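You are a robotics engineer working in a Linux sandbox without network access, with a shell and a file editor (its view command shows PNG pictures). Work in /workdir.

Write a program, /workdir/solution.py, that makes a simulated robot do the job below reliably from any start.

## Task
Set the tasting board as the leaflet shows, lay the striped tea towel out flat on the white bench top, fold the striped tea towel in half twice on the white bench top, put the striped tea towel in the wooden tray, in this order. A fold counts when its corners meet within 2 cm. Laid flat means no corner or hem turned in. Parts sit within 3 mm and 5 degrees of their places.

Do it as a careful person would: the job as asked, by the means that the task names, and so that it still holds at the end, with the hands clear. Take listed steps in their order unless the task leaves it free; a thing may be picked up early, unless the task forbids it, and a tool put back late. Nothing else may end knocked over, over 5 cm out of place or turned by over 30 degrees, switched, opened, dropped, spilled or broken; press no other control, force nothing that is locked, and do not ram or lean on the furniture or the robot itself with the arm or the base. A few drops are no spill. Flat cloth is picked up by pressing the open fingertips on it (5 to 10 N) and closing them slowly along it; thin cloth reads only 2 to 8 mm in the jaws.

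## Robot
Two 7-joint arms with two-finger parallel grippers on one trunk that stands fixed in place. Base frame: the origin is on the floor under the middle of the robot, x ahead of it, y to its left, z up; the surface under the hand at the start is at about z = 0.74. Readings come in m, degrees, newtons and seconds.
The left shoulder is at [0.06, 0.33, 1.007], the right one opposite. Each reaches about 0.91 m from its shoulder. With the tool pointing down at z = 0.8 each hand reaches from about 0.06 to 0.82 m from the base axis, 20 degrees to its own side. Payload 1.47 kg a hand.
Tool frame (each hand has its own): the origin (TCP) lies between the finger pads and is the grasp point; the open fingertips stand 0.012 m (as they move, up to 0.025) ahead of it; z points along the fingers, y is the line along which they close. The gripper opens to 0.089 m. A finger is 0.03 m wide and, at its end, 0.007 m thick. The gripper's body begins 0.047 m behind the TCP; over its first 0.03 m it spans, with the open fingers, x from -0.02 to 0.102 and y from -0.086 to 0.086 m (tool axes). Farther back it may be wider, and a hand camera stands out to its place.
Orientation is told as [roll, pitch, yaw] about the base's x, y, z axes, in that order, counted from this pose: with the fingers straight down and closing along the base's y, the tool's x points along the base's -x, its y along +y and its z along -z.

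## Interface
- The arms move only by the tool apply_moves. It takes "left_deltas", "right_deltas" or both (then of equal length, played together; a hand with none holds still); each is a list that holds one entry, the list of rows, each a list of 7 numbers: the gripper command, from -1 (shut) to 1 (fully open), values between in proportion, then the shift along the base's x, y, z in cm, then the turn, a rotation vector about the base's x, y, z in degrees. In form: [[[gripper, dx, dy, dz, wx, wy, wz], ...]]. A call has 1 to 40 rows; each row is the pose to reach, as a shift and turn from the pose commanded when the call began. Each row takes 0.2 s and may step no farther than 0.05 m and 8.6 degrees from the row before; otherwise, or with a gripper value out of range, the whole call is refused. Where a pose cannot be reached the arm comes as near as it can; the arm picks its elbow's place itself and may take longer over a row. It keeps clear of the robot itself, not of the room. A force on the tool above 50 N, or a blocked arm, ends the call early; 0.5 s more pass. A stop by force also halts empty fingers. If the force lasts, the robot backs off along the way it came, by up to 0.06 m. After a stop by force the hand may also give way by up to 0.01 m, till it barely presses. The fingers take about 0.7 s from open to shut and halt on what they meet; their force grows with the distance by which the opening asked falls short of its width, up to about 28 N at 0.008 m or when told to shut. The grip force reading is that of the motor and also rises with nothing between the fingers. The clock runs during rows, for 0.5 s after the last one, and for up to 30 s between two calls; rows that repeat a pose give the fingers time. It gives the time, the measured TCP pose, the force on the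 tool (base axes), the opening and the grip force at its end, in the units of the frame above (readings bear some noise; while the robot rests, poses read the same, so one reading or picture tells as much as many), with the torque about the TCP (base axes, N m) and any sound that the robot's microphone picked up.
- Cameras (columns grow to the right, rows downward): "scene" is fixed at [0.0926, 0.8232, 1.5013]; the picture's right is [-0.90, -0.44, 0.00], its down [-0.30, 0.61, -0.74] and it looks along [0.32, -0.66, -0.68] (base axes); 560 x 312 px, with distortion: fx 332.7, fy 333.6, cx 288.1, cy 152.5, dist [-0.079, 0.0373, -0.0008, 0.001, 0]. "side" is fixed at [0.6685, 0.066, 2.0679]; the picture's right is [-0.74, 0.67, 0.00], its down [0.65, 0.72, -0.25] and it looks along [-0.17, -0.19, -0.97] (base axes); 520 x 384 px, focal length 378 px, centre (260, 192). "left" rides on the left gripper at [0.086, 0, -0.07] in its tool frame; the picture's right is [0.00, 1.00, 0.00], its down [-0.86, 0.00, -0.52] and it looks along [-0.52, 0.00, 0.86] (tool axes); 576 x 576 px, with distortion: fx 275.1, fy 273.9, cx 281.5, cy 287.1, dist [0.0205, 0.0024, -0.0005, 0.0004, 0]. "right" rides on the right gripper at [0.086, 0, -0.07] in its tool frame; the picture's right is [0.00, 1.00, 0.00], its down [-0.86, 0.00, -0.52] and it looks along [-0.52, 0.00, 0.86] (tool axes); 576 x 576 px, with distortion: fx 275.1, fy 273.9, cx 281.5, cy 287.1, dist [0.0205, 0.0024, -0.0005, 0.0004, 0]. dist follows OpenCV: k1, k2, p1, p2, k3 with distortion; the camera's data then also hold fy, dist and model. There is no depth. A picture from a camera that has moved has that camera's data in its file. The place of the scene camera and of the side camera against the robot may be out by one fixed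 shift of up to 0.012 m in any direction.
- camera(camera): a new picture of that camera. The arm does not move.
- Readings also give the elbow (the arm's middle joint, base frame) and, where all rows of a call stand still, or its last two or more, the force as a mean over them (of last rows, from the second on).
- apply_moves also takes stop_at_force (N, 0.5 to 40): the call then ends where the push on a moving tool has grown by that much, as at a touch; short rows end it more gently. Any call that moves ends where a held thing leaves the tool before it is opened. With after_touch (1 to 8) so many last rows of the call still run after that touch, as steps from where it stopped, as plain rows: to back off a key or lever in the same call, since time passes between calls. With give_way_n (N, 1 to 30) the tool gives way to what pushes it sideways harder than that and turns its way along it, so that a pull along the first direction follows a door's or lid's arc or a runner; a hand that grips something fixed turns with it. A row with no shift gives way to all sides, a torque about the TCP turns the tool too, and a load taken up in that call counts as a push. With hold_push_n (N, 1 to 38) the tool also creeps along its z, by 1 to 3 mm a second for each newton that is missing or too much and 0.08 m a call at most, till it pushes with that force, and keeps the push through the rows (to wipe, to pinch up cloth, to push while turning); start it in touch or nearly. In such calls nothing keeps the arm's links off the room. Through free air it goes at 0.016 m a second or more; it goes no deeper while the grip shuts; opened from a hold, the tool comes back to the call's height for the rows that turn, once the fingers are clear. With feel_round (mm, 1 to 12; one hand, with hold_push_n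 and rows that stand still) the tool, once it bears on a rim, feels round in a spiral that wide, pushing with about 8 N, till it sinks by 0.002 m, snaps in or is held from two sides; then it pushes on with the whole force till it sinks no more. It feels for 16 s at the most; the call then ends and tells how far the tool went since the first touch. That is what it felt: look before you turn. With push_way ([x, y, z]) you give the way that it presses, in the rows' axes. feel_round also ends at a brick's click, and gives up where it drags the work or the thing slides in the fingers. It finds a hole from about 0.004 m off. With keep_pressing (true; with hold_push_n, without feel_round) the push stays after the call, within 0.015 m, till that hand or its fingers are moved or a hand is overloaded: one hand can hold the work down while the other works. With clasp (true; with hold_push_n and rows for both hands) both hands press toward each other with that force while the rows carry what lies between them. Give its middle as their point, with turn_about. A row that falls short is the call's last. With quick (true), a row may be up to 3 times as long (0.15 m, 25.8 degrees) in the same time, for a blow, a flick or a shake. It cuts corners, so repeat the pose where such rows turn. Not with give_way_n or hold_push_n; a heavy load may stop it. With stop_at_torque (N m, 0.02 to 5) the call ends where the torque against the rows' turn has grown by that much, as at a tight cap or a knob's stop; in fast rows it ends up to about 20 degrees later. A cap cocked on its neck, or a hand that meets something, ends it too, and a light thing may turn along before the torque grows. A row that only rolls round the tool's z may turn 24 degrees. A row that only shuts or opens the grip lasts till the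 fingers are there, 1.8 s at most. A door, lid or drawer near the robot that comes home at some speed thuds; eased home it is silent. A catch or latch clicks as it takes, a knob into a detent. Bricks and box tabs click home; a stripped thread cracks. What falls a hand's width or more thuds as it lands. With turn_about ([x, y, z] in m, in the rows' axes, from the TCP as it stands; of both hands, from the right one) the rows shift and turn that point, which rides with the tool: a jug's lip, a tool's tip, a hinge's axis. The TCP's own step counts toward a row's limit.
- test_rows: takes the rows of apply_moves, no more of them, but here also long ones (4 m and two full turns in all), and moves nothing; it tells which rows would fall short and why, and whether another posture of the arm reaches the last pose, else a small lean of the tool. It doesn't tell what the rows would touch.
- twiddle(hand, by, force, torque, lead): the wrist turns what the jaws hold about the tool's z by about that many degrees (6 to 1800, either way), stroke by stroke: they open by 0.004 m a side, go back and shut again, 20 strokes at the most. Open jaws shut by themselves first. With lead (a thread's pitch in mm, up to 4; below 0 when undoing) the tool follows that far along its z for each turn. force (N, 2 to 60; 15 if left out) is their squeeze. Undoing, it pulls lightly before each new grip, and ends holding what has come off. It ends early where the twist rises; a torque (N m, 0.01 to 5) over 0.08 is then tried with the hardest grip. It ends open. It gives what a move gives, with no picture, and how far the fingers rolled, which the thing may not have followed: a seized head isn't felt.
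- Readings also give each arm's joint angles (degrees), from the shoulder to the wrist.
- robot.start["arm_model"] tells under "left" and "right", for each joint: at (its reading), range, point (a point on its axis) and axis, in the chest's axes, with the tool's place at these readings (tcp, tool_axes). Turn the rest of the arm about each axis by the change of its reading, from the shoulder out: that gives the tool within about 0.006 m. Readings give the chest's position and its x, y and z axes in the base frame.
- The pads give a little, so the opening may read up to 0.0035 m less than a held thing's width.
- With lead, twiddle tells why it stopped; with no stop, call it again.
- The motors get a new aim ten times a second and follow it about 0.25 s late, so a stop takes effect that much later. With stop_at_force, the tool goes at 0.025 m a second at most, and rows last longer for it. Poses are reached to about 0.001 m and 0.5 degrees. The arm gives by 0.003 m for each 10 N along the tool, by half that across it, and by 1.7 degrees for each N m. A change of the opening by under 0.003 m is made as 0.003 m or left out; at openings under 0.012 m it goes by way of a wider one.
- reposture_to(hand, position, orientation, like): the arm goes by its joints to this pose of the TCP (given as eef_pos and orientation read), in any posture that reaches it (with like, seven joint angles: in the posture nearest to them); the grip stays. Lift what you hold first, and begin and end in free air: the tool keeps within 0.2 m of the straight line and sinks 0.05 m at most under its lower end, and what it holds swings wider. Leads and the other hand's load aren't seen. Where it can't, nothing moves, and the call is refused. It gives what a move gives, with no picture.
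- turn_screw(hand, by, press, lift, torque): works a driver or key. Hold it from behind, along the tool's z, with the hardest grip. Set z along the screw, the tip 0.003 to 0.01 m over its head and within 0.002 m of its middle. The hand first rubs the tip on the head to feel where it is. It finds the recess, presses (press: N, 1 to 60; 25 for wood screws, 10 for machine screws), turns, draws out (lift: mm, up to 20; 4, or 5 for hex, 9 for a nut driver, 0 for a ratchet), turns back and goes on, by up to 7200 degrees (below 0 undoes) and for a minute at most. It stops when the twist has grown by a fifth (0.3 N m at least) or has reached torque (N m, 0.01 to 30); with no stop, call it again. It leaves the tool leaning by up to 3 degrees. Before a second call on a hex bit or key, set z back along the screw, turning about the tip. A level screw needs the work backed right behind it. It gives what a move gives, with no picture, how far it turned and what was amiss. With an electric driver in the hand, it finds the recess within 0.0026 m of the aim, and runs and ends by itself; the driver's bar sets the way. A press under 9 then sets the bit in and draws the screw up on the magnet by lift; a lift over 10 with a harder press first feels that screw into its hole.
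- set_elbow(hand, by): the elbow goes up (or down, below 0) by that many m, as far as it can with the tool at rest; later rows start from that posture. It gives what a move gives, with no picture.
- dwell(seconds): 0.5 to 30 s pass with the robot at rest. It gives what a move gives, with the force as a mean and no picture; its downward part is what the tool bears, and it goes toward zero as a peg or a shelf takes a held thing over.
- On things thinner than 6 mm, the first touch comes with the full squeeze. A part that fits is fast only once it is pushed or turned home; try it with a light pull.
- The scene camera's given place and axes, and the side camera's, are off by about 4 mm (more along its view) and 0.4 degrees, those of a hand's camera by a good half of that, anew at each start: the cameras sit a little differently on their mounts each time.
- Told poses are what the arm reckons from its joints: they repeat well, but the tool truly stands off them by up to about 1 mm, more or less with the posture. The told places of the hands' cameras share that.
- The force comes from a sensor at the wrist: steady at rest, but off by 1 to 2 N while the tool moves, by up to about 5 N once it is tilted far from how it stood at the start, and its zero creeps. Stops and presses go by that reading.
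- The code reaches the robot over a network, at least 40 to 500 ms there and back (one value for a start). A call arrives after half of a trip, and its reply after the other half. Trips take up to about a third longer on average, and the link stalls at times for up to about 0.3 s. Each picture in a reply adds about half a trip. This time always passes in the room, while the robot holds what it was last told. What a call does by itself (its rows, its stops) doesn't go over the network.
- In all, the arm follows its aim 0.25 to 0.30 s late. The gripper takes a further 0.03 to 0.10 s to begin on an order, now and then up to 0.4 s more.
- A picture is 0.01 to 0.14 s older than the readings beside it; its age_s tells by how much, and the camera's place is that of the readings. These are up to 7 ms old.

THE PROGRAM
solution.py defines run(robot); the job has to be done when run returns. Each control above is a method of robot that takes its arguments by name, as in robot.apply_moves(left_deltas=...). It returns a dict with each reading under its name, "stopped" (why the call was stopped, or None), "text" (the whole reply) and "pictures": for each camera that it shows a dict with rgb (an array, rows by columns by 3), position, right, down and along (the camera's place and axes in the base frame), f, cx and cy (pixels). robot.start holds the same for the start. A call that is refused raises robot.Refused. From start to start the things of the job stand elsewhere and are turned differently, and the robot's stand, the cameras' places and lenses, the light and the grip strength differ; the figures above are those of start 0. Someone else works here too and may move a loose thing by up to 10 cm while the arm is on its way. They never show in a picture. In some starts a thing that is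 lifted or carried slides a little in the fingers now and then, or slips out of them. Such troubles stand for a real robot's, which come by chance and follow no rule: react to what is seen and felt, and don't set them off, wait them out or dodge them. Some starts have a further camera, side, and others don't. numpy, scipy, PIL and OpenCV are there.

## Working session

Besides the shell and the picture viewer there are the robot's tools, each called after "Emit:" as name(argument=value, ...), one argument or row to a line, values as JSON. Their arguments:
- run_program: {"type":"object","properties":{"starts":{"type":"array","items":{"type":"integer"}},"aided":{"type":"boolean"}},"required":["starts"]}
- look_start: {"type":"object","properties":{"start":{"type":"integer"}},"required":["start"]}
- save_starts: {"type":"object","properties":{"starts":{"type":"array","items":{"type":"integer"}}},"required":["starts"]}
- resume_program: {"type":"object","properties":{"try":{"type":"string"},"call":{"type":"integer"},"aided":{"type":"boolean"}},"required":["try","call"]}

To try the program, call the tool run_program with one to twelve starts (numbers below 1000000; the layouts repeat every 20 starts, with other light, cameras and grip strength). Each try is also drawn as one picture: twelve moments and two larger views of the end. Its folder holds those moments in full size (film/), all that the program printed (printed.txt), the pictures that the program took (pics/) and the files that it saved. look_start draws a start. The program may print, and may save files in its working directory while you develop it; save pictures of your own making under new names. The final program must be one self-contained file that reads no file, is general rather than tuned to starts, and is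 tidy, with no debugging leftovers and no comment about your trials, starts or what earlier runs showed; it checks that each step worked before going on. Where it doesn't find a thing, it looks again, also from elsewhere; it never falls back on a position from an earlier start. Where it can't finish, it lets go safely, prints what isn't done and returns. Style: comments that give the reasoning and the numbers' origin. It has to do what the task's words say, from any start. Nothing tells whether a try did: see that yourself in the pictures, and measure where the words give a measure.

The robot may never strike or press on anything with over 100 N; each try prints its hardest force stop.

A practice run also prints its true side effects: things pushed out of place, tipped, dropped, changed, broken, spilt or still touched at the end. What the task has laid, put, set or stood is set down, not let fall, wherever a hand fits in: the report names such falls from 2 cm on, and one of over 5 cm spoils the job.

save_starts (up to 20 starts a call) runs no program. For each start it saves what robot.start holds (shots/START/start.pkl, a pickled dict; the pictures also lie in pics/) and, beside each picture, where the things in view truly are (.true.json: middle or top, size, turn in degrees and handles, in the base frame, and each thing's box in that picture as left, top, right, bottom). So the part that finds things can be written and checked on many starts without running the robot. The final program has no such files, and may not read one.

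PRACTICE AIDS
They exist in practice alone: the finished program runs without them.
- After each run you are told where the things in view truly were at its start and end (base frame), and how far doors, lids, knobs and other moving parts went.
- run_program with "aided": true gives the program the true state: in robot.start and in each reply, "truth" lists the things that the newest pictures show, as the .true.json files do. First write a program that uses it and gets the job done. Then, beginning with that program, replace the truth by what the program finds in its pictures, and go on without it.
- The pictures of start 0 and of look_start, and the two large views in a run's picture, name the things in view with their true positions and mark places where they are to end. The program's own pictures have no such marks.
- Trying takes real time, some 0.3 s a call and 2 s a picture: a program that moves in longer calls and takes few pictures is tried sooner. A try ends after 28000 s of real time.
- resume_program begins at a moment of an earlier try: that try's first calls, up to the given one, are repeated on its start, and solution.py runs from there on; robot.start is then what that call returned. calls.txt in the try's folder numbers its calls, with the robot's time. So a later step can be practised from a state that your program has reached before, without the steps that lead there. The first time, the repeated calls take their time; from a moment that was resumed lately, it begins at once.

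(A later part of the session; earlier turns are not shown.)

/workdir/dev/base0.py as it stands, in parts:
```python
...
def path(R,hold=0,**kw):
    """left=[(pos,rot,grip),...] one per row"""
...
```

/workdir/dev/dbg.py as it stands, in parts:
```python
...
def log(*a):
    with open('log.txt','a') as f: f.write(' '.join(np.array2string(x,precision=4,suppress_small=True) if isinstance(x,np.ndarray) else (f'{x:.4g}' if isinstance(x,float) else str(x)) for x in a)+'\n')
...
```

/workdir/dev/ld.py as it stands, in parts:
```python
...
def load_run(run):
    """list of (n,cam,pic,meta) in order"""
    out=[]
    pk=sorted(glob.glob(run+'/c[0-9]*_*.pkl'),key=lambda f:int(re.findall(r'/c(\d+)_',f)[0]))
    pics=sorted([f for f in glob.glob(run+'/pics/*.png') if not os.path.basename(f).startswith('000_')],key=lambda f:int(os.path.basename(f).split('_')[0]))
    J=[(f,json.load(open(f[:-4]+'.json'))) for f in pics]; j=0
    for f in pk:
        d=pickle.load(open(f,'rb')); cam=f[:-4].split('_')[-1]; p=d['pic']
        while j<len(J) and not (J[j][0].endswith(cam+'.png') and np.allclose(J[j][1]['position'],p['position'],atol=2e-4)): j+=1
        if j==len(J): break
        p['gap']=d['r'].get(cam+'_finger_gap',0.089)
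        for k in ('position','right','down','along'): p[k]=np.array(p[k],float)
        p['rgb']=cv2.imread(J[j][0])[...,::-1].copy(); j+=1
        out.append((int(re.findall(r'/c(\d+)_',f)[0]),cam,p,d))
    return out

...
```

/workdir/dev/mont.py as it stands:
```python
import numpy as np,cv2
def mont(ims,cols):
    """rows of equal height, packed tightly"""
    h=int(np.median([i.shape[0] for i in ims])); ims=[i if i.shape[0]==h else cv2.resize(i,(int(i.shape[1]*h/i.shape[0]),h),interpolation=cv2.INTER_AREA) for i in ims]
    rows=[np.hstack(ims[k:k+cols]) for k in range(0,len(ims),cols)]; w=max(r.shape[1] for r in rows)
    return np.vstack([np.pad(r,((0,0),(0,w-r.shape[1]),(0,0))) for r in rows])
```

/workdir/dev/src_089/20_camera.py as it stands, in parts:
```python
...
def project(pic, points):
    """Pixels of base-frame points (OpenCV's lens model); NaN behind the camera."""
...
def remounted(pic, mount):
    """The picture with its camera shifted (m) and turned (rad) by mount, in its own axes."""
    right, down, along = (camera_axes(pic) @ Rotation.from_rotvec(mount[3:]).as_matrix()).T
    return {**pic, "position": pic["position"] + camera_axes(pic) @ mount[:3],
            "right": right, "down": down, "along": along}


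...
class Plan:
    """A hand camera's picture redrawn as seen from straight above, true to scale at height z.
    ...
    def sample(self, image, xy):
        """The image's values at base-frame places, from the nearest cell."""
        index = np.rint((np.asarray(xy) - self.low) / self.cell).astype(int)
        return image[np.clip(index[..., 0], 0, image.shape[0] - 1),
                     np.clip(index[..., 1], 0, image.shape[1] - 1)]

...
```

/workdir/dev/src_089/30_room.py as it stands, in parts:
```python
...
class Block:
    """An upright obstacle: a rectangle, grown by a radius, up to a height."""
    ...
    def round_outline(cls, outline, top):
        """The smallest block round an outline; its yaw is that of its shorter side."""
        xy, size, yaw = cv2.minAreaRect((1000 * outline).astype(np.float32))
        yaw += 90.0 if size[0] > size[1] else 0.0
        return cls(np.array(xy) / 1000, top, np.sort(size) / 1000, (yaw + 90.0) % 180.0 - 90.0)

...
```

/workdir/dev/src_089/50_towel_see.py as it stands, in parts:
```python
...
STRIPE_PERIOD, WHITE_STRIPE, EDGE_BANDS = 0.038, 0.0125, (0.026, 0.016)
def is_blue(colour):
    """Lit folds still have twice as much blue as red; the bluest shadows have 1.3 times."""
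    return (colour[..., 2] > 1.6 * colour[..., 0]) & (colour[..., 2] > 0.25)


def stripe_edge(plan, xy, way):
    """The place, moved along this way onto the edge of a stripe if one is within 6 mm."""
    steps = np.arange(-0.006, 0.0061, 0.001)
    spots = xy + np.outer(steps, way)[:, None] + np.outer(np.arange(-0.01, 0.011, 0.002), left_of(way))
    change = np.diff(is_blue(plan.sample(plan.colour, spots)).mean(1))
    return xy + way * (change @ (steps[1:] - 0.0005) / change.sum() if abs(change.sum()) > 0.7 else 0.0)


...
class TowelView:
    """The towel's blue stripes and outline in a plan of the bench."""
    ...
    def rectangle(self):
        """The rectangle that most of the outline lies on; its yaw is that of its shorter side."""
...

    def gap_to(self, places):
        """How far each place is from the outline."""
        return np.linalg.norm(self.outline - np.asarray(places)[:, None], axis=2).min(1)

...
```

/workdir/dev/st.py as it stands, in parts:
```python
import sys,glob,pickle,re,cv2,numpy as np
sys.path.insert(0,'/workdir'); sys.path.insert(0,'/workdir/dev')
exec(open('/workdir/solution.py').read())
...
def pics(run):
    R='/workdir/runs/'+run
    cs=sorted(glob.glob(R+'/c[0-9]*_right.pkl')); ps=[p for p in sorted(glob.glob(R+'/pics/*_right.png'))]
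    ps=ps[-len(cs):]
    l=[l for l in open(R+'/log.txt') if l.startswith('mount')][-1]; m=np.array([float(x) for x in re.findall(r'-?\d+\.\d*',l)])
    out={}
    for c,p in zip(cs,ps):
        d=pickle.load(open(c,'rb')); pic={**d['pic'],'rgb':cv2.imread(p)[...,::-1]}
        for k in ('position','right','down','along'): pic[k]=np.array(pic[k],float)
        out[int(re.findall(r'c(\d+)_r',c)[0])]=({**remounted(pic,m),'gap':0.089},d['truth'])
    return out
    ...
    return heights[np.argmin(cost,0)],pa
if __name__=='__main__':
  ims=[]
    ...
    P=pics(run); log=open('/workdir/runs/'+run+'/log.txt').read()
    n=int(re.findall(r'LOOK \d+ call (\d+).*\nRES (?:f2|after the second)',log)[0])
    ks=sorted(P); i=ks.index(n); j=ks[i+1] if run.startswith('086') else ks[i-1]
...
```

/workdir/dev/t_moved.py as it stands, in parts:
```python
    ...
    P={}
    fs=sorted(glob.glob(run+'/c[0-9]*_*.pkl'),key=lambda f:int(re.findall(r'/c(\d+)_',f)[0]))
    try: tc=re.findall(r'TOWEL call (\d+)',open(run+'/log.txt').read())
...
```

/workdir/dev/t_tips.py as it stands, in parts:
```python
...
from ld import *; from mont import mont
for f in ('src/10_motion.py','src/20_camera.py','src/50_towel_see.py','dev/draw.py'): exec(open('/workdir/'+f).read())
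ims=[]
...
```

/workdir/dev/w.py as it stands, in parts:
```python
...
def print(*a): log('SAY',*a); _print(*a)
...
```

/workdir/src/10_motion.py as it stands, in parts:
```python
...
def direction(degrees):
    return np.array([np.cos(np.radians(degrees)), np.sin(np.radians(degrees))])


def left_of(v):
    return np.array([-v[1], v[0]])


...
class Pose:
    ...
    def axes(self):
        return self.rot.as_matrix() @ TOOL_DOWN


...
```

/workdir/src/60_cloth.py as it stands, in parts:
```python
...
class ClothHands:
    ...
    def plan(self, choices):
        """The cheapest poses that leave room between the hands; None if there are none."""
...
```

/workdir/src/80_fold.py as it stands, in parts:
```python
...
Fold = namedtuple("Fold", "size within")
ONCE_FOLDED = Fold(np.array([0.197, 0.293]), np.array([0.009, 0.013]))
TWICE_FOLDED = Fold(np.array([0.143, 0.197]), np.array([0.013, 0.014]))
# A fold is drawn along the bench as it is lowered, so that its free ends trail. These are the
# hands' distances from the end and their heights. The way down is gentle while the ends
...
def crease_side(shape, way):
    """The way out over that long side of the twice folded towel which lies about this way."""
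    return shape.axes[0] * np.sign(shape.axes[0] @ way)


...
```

View /workdir/v/a.jpg

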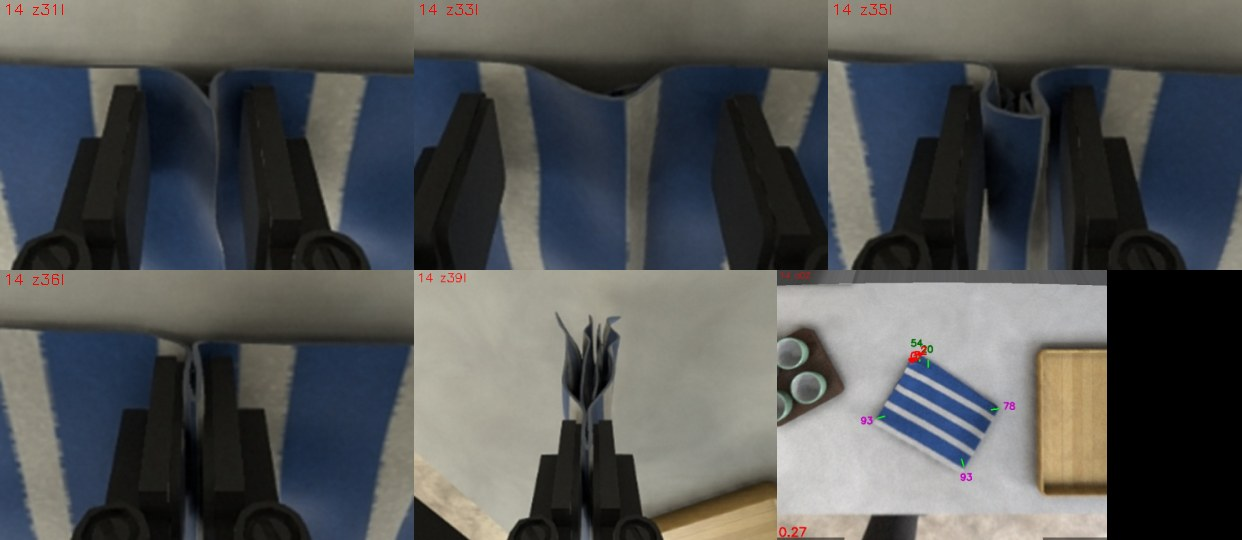

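```bash
cd /workdir; python3 - <<'E'
import re,glob
for r in sorted(glob.glob('runs/095_start*'))+sorted(glob.glob('runs/086_start*')):
    L=open(r+'/log.txt').read().split('\n')
    sq=[i for i,l in enumerate(L) if l.startswith('LOOK squared')]
    off=[l for l in L if l.startswith('LOOK off')]
    res=[l for l in L if l.startswith('RES after the second') or l.startswith('RES f2')]
    ce=[l for l in L if 'corner errors' in l]
    mi=[i for i,l in enumerate(L) if l.startswith('mount')]
    if not sq: continue
    looks=[re.search(r'd\[(.*?)\]',l).group(1).split()[4:] for l in L[mi[0]-40:sq[0]+1] if l.startswith('LOOK') and 'd[' in l] if mi else ''
    c=[tuple(map(int,t.split(','))) for t in re.findall(r'\((.*?)\)',off[0])] if off else None
    sk=(abs(c[0][1])+abs(c[2][1])-abs(c[1][1])-abs(c[3][1]))/2 if c else None
    print(r[5:],[int(a)-int(b) for a,b in looks],re.search(r'z\[.*?\]',L[sq[0]]).group(0),'skew',sk,[x[2] for x in c] if c else '',res and re.search(r'all \d+',res[0]).group(0),ce[0][16:] if ce else '')
E
```

```text
095_start0 [15, -2, -2] z[1 1 1 5] skew 2.0 [1, 7, 7, 1] all 18  (1, 1) (-4, -1) (0, 0) (-4, -2)
095_start10 [39, 10, 5, 5] z[1 1 6 1] skew 10.0 [1, 1, 1, 1] all 111  (-1, -1) (-2, -4) (-2, -4) (3, -2)
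095_start14 [-2, 9, 9] z[1 11 1 1] skew 6.0 [2, 13, 1, 1] all 40  (5, 1) (2, -1) (-1, -2) (-2, -1)
095_start17 [1, 1, 1] z[1 5 1 1] skew 1.0 [3, 6, 1, 2] all 26  (0, 2) (-5, 0) (-1, 1) (3, -2)
095_start3 [25, 21, 21] z[1 13 7 18] skew 14.0 [4, 1, 8, 20] []  (3, 4) (4, -6) (-5, -2) (2, 2)
095_start4 [25, 8, 8] z[11 12 2 1] skew 5.0 [2, 13, 1, 1] all 26  (2, -1) (-1, -1) (-5, -6) (-1, -5)
095_start5 [8, 7, 7] z[1 1 5 9] skew 7.0 [1, 1, 5, 10] all 28  (2, 0) (-1, -1) (4, 5) (1, -3)
095_start6 [51, -4, 5, 5] z[2 2 9 1] skew 3.0 [1, 1, 15, 1] all 12  (4, 5) (1, 2) (-3, -2) (0, -1)
095_start7 [85, 4, 4] z[1 7 3 1] skew 2.5 [2, 8, 1, 1] all 16  (1, 0) (-5, 0) (-5, -10) (-2, -2)
095_start9 [1, -2, -2] z[10 3 1 1] skew 3.5 [12, 5, 1, 1] all 43  (4, 3) (-1, 1) (-5, -1) (3, -2)
```

```bash
cd /workdir; cat dev/dbg.py | head -70; sed -n 60,131p src/20_camera.py
```

```text
# ---------------- development only ----------------
import time as _time, pickle as _pickle
_T0=_time.time(); _LOG=[]; _N=[0]
def log(*a):
    with open('log.txt','a') as f: f.write(' '.join(np.array2string(x,precision=4,suppress_small=True) if isinstance(x,np.ndarray) else (f'{x:.4g}' if isinstance(x,float) else str(x)) for x in a)+'\n')
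def truth(r,name): return [t for t in (r.get('truth') or []) if t['name']==name]
class Spy:
    def __init__(s,robot):
        s.r=robot; s.start=robot.start; s.Refused=robot.Refused; s.n=0; s.truth=robot.start.get('truth')
        if 'left_eef_pos' not in s.start: s.start={**s.start,**s.dwell(seconds=0.5)}
    def __getattr__(s,name):
        f=getattr(s.r,name)
        def g(**kw):
            r=f(**kw); s.n+=1
            if r.get('truth'): s.truth=r['truth']
            if name=='camera':
                c=kw['camera']; p=r['pictures'][c]
                _pickle.dump({'pic':{k:v for k,v in p.items() if k!='rgb'},'truth':r.get('truth'),'r':{k:v for k,v in r.items() if k not in('pictures','truth','text')}},open(f'c{s.n:03d}_{c}.pkl','wb'))
                log(f'  #{s.n} camera {c}')
            elif name=='test_rows':
                if 'fall short' in r['text']: log(f'  #{s.n} test',r['text'][:260])
            else:
                hs=[h for h in HANDS if h+'_deltas' in kw] or ([kw['hand']] if 'hand' in kw else [])
                extra=[l for l in r['text'].split('\n') if not l.startswith(('clock','left_','right_','chest','left joints','right joints'))]
                o={k:v for k,v in kw.items() if 'deltas' not in k}
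                t=truth(r,'striped tea towel')
                log(f"  #{s.n} {r['clock']:.1f}s/{_time.time()-_T0:.0f} {name[:5]}",o or '',*[f"{h[0]} n{len(kw.get(h+'_deltas',[[]])[0])} {r[h+'_eef_pos']} {r[h+'_orientation']} F{r.get(h+'_mean force') or r[h+'_force']} g{r[h+'_finger_gap']}/{r[h+'_gripper_force']} J{[int(j) for j in r[h+'_joint angles']]}" for h in hs],*[e[:230] for e in extra], ('\n        T '+str(t[0]['own_corners'])+' '+str(t[0]['lies_open'])+' '+str(t[0]['top_z'])) if t and globals().get('LOGT') else '')
            return r
        return g
TN={'brewing cup':'brewing cup','lid':'china lid','bowl':'tasting bowl'}
def near(A,kind,xy):
    T=[t for t in A.robot.truth or [] if t['name']==TN[kind.name]]
    if T:
        t=min(T,key=lambda t:dist(t['centre'][:2],xy)); log('      true',np.array(t['centre'][:2])-xy,'foot',t['foot_top_z'][0],'tilt',t['tilt'])
def tlog(S):
    for t in S.truth or []:
        if t['name'] in('tasting board','brewing cup','china lid','tasting bowl'): log('   true',t['name'],t['centre'],t.get('yaw'),t.get('tilt'),t.get('foot_top_z'))
    return free & (u > 1) & (u < 574) & (v > 1)


class Plan:
    """A hand camera's picture redrawn as seen from straight above, true to scale at height z.

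    Rows run along x and columns along y. The colours are divided by the bench top's, which
    takes out the light and the colour cast.
    """

    def __init__(self, pic, z, centre=None, reach=0.45, cell=0.001):
        if centre is None:
            centre = pic["position"][:2] + 0.12 * unit(pic["along"][:2])
        self.pic, self.z, self.cell = pic, z, cell
        self.low = np.asarray(centre, float) - reach
        xs, ys = (np.arange(a, a + 2 * r, cell) for a, r in zip(self.low, np.broadcast_to(reach, 2)))
        self.xy = np.stack(np.meshgrid(xs, ys, indexing="ij"), -1)
        uv = project(pic, np.dstack([self.xy, np.full(self.xy.shape[:2], z)]))
        uv = np.nan_to_num(uv, nan=-9.0).astype(np.float32)
        self.seen = unobstructed(pic, uv)
        self.colour = cv2.remap(balanced(pic), uv[..., 0], uv[..., 1], cv2.INTER_LINEAR,
                                borderMode=cv2.BORDER_REPLICATE)

    def sample(self, image, xy):
        """The image's values at base-frame places, from the nearest cell."""
        index = np.rint((np.asarray(xy) - self.low) / self.cell).astype(int)
        return image[np.clip(index[..., 0], 0, image.shape[0] - 1),
                     np.clip(index[..., 1], 0, image.shape[1] - 1)]

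    def disc(self, diameter):
        size = 2 * int(diameter / self.cell / 2) + 1
        return cv2.getStructuringElement(cv2.MORPH_ELLIPSE, (size, size))

    def closed(self, mask, diameter):
        return cv2.morphologyEx(mask.astype(np.uint8), cv2.MORPH_CLOSE, self.disc(diameter)) > 0

    def opened(self, mask, diameter):
        return cv2.morphologyEx(mask.astype(np.uint8), cv2.MORPH_OPEN, self.disc(diameter)) > 0

    def outlines(self, mask):
        """Each blob's outline in base-frame metres, the largest blob first."""
        found, _ = cv2.findContours(mask.astype(np.uint8), cv2.RETR_EXTERNAL, cv2.CHAIN_APPROX_NONE)
        found = sorted(found, key=cv2.contourArea, reverse=True)
        return [self.low + self.cell * c[:, 0, ::-1] for c in found]

    def filled(self, outline):
        mask = np.zeros(self.seen.shape, np.uint8)
        cells = np.rint((outline - self.low) / self.cell).astype(np.int32)[:, ::-1]
        return cv2.fillPoly(mask, [np.ascontiguousarray(cells)], 1) > 0

    def shows_all(self, outline):
        """Whether the picture shows some 5 mm all round this outline."""
        round_it = outline[:, None] + 0.005 * np.array([[1, 0], [-1, 0], [0, 1], [0, -1]])
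        inside = (round_it > self.low).all() and (round_it < self.xy[-1, -1]).all()
        return bool(inside and self.sample(self.seen, round_it).all())


def balanced(pic):
    """The picture divided by the bench top's colour: the commonest bright, nearly grey one."""
    if "balanced" not in pic:
        rgb = pic["rgb"].astype(np.float32) + 1.0
        pixels = rgb[:296:3, ::3].reshape(-1, 3)
        tint = pixels[:, 2] / pixels[:, 0]
        grey = pixels[(tint > 0.62) & (tint < 1.25)]
        grey = grey if len(grey) > 500 else pixels
        bright = grey[grey.sum(1) >= np.percentile(grey.sum(1), 55)]
        pic["balanced"] = rgb / np.median(bright, axis=0)
    return pic["balanced"]


def area_of(outline):
    return cv2.contourArea(outline.astype(np.float32))
```

```bash
cd /workdir; ls runs/095_start14/pics | tail -3; cat src/[1-8]*.py > dev/_lib.py; cat > dev/pr.py <<'E'
import sys,re,glob,pickle,os
sys.path.insert(0,'/workdir/dev')
from _lib import *
from mont import mont
def load(run,n):
    d=pickle.load(open(f'{run}/c{n:03d}_right.pkl','rb'))
    cams=sorted(glob.glob(run+'/c[0-9]*_*.pkl')); k=cams.index(f'{run}/c{n:03d}_right.pkl')
    pics=sorted(glob.glob(run+'/pics/*.png'))
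    pics=[p for p in pics if not os.path.basename(p).startswith('000')]
    assert len(pics)==len(cams),(len(pics),len(cams))
    pic={**d['pic'],'rgb':cv2.imread(pics[k])[...,::-1]}
    pic={**pic,**{k:np.array(pic[k],float) for k in('position','right','down','along')}}
    L=open(run+'/log.txt').read()
    m=re.findall(r'^mount (.*)',L,re.M)
    src=run if m else 'runs/095_start14'
    m=re.findall(r'^mount (.*)',open(src+'/log.txt').read(),re.M)
    pic={**remounted(pic,np.array([float(x) for x in re.findall(r'-?\d+\.\d*',m[-1])])),'gap':0.089}
    C=np.array([t for t in d['truth'] if 'towel' in t['name'] and 'own_corners' in t][0]['own_corners'])
    return pic,C
def cases():
    for run in sorted(glob.glob('runs/095_start*'))+sorted(glob.glob('runs/086_start*'))+['runs/096_start14','runs/101_start14']:
        L=open(run+'/log.txt').read().split('\n'); n=None; out=[]
        for l in L:
            m=re.match(r'  #(\d+) camera right',l)
            if m: n=int(m.group(1))
            if l.startswith('RES'): out.append((l,n))
        if len(out)>1: yield run,out
if __name__=='__main__':
    ims=[]
    for run,out in cases():
        l,n=out[1]
        if int(re.search(r'all (\d+)',l).group(1))>60: continue
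        pic,C=load(run,n); c=C[:,:2].mean(0)
        V=TowelView(Plan(pic,0.746,c+(-0.08,-0.03),0.22)); sh=V.rectangle()
        u=-crease_side(sh,direction(150)); v=sh.axes[1]*np.sign(sh.axes[1]@direction(60))
        g=sh.xy+np.arange(0.125,-0.02,-0.0005)[:,None,None]*v+np.arange(-0.1,0.1,0.0005)[None,:,None]*u
        uv=project(pic,np.dstack([g,np.full(g.shape[:2],0.746)])).astype(np.float32)
        im=cv2.remap(np.ascontiguousarray(pic['rgb'][...,::-1]),uv[...,0],uv[...,1],cv2.INTER_CUBIC)
        for k,q in enumerate(C):
            p=(int(((q[:2]-sh.xy)@u+0.1)/0.0005),int((0.125-(q[:2]-sh.xy)@v)/0.0005)); cv2.circle(im,p,2,(0,0,255),-1)
        cv2.putText(im,run[5:]+' '+re.search(r'all (\d+)',l).group(1),(3,14),0,0.5,(0,0,255),1); ims.append(im)
    cv2.imwrite('v/a.jpg',mont(ims,4))
E
python3 dev/pr.py
```

```text
361_right.png
363_right.json
363_right.png
```

View /workdir/v/a.jpg

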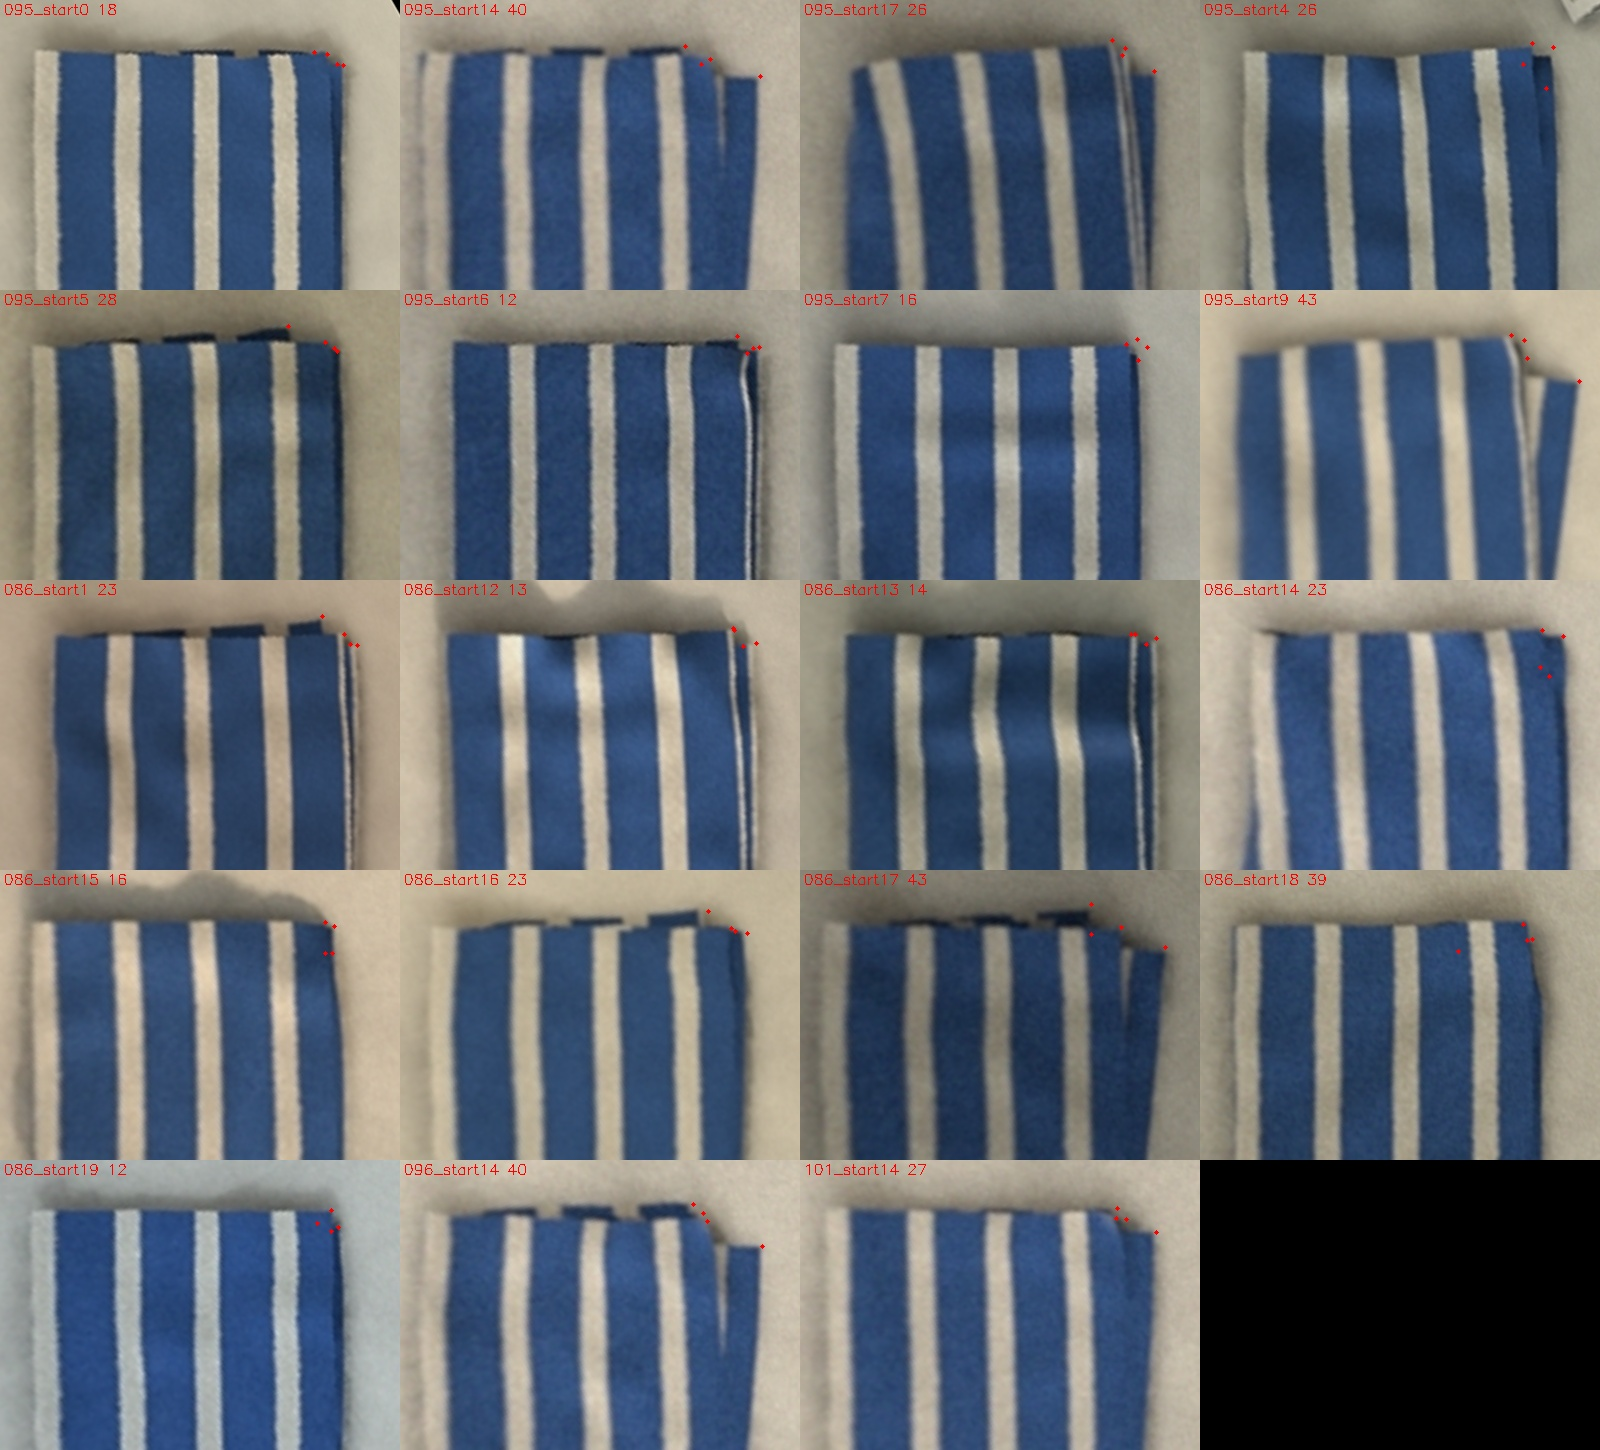

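```bash
cd /workdir; sed 's/J\[[^]]*\]//g' runs/095_start14/log.txt | grep -A14 "^  #287 camera" | cut -c1-170 | grep "#"; sed 's/J\[[^]]*\]//g' runs/095_start0/log.txt | grep -B9 "^held" | cut -c1-170 | grep "#"
python3 - <<'E'
import re
p='src/80_fold.py'; s=open(p).read()
s=s.replace('''TWICE_FOLDED = Fold(np.array([0.143, 0.197]), np.array([0.013, 0.014]))
''','''TWICE_FOLDED = Fold(np.array([0.149, 0.197]), np.array([0.019, 0.011]))
# Across the second crease the box is a poor guide, as a white stripe may hide that crease. There
# the lower layers may stand out this far from the top one; the hidden ones fall short by less.
STANDING_OUT = 0.014
TOP_LAYER = 0.143   # from the free edge to the foot of the crease
''')
open(p,'w').write(s)
p='src/50_towel_see.py'; s=open(p).read()
s=s.replace('''    def gap_to(self, places):''','''    def margin(self, out):
        """The most cloth that shows, this way out, beyond the last white stripe of the twice folded towel."""
        middle, widths = self.rectangle().xy, []
        steps = np.arange(-0.05, 2 * STRIPE_PERIOD - 0.05, 0.001)
        across, along = ((self.outline - middle) @ np.column_stack([out, left_of(out)])).T
        for place in (-0.075, 0.0, 0.075):
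            spots = middle + np.outer(steps, out)[:, None] + np.outer(place + np.arange(-0.01, 0.011, 0.002), left_of(out))
            white = 1.0 - self.plan.sample(self.blue, spots).mean(1)
            stripe = np.angle(white @ np.exp(2j * np.pi * steps / STRIPE_PERIOD)) / (2 * np.pi) * STRIPE_PERIOD
            widths.append(across[abs(along - place) < 0.025].max() - (stripe + STRIPE_PERIOD + WHITE_STRIPE / 2))
        return max(widths)

    def gap_to(self, places):''')
open(p,'w').write(s)
E
cat src/[1-8]*.py > dev/_lib.py; cat > dev/pr2.py <<'E'
from pr import *
for run,out in cases():
    row=[]
    for l,n in out[:4]:
        pic,C=load(run,n); c=C[:,:2].mean(0)
        if 'first' in l or 'f1' in l:
            c=c-0.09*direction(60); plan=Plan(pic,0.746,c,0.25); sh=TowelView(plan).rectangle()
            o=sh.axes[0]*np.sign(sh.axes[0,1]); ac=left_of(o); half=sh.size[0]/2
            spine,hem=(stripe_edge(plan,sh.xy+a*o,ac) for a in(0.019-half,half-0.021))
            b=[is_blue(plan.sample(plan.colour,np.linspace(spine,hem,20)+s*0.006*ac)).mean() for s in(-1,1)]
            band=EDGE_BANDS[int(b[0]<b[1])]; row.append(f'{b} band {band}'); continue
        z=0.749 if 'in the tray' in l else 0.742
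        V=TowelView(Plan(pic,z,c,0.3)); sh=V.rectangle()
        u=-crease_side(sh,direction(150) if 'second' in l or 'f2' in l else direction(270))
        row.append(f"{re.search(r'all (\d+)',l).group(1)}: {1e3*(V.margin(u)-band):.0f} box{np.round(1e3*Block.round_outline(V.outline,0).size).astype(int)}")
    print(run[5:],*row,sep=' | ')
E
python3 dev/pr2.py
```

```text
  #287 camera right
  #288 660.7s/1274 apply  r n8 [0.4666, -0.2792, 0.9782] [0.1, -0.1, 180.0] F[0.74, 0.0, 0.36] g0.0888/0.1  
  #289 camera right
  #290 663.1s/1277 apply  r n6 [0.4673, -0.1584, 0.9784] [0.1, 0.0, 180.0] F[0.75, 0.16, 0.28] g0.0888/0.1  
  #291 camera right
  #292 665.7s/1280 apply  r n7 [0.4778, -0.303, 0.8988] [-39.8, -0.1, 179.8] F[1.2, 0.7, 0.5] g0.0353/0.0  
  #293 667.6s/1283 apply  r n5 [0.4771, -0.3027, 0.7797] [-39.8, -0.2, 179.9] F[0.4, 0.5, 0.3] g0.0353/0.1  
  #294 669.0s/1287 apply  r n3 [0.4774, -0.3028, 0.7744] [-39.7, -0.2, 179.8] F[0.28, 0.38, 2.29] g0.0347/0.1  
  #295 670.4s/1291 apply  r n3 [0.4771, -0.3028, 0.7755] [-39.8, -0.2, 179.8] F[0.7, 0.63, 0.68] g0.0353/0.0  
  #296 672.8s/1298 apply  r n8 [0.4776, -0.2713, 0.7758] [-39.7, -0.1, 179.8] F[0.8, 0.4, 0.4] g0.0353/0.1  
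  #297 675.1s/1306 apply  r n6 [0.4774, -0.2796, 0.7777] [-39.7, -0.2, 179.8] F[0.7, 0.6, 0.3] g0.0036/0.0  
  #270 613.3s/1458 apply  r n7 [0.3747, -0.3544, 0.8977] [-39.9, 0.1, 179.5] F[-0.1, 0.0, -0.7] g0.0347/0.0  
  #271 615.2s/1460 apply  r n5 [0.3749, -0.3543, 0.7798] [-39.8, -0.3, 179.5] F[-0.3, 0.0, -1.0] g0.0347/0.1  
  #272 616.7s/1462 apply  r n3 [0.3744, -0.3541, 0.7738] [-39.7, -0.4, 179.5] F[-0.5, 0.15, 0.7] g0.0343/0.0  
  #273 618.0s/1464 apply  r n3 [0.3742, -0.3541, 0.7747] [-39.7, -0.4, 179.5] F[-0.39, 0.23, -0.68] g0.0347/0.0  
  #274 619.3s/1465 apply  r n3 [0.3744, -0.3542, 0.7762] [-39.7, -0.4, 179.5] F[-0.33, 0.08, -0.8] g0.0347/0.2  
  #275 621.4s/1470 apply  r n7 [0.3747, -0.3274, 0.776] [-39.7, -0.4, 179.5] F[-0.4, -0.3, -0.7] g0.0347/0.1  
  #276 624.0s/1480 apply  r n6 [0.3748, -0.3354, 0.7785] [-39.7, -0.4, 179.5] F[-0.3, 0.0, -0.7] g0.0073/0.0  
  #277 625.5s/1491 apply  r n2 [0.3745, -0.3357, 0.7777] [-39.8, -0.4, 179.5] F[-0.34, -0.02, -0.63] g0.0032/27.2  
095_start0 | [np.float64(0.0), np.float64(1.0)] band 0.016 | 18: 9 box[143 200] | 18: 8 box[142 203] | 13: 7 box[140 199]
095_start10 | [np.float64(0.0), np.float64(0.85)] band 0.016 | 111: 45 box[180 243] | 111: 43 box[181 240] | 116: 16 box[181 243]
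095_start14 | [np.float64(0.0), np.float64(1.0)] band 0.016 | 40: 22 box[155 201] | 40: 21 box[152 198] | 40: 15 box[151 199]
095_start17 | [np.float64(1.0), np.float64(0.0)] band 0.026 | 26: 21 box[156 203] | 27: 21 box[155 204] | 44: 20 box[164 206]
095_start4 | [np.float64(0.0), np.float64(1.0)] band 0.016 | 26: 12 box[159 208] | 26: 12 box[159 209] | 24: 10 box[142 205]
095_start5 | [np.float64(0.0), np.float64(1.0)] band 0.016 | 28: 9 box[143 207] | 27: 8 box[142 205] | 17: 7 box[140 200]
095_start6 | [np.float64(1.0), np.float64(0.0)] band 0.026 | 12: 9 box[153 201] | 13: 3 box[147 202] | 19: 18 box[154 195]
095_start7 | [np.float64(0.0), np.float64(1.0)] band 0.016 | 16: 8 box[142 198] | 15: 8 box[142 200] | 12: 6 box[139 197]
095_start9 | [np.float64(1.0), np.float64(0.0)] band 0.026 | 43: 32 box[169 205] | 42: 30 box[168 206] | 59: 19 box[154 209]
086_start0 | [np.float64(0.0), np.float64(1.0)] band 0.016 | 99: 55 box[188 216] | 96: 57 box[189 215]
086_start1 | [np.float64(1.0), np.float64(0.0)] band 0.026 | 23: 8 box[150 206] | 21: 5 box[147 201] | 22: 17 box[154 197]
086_start12 | [np.float64(1.0), np.float64(0.0)] band 0.026 | 13: 11 box[152 200] | 13: 9 box[151 201] | 23: 21 box[152 202]
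086_start13 | [np.float64(1.0), np.float64(0.0)] band 0.026 | 14: 13 box[153 199] | 13: 13 box[152 201] | 19: 23 box[152 206]
086_start14 | [np.float64(0.0), np.float64(1.0)] band 0.016 | 23: 11 box[168 212] | 23: 9 box[167 215]
086_start15 | [np.float64(0.0), np.float64(1.0)] band 0.016 | 16: 8 box[144 209] | 16: 8 box[144 208] | 13: 8 box[143 209]
086_start16 | [np.float64(0.0), np.float64(1.0)] band 0.016 | 23: 11 box[146 205] | 23: 10 box[144 200] | 19: 23 box[155 196]
086_start17 | [np.float64(0.0), np.float64(1.0)] band 0.016 | 43: 24 box[159 206] | 44: 23 box[156 202] | 33: 22 box[157 209]
086_start18 | [np.float64(0.0), np.float64(1.0)] band 0.016 | 39: 9 box[142 200] | 37: 8 box[141 203] | 19: 10 box[144 205]
086_start19 | [np.float64(0.0), np.float64(1.0)] band 0.016 | 12: 9 box[145 202] | 12: 8 box[142 207] | 9: 7 box[143 204]
086_start2 | [np.float64(0.0), np.float64(1.0)] band 0.016 | 109: 62 box[201 227] | 109: 62 box[200 222]
086_start4 | [np.float64(0.0), np.float64(1.0)] band 0.016 | 86: 44 box[182 215] | 86: 44 box[183 212] | 96: 32 box[148 210]
096_start14 | [np.float64(0.0), np.float64(1.0)] band 0.016 | 40: 24 box[157 203]
101_start14 | [np.float64(0.0), np.float64(1.0)] band 0.016 | 27: 18 box[152 201]
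```

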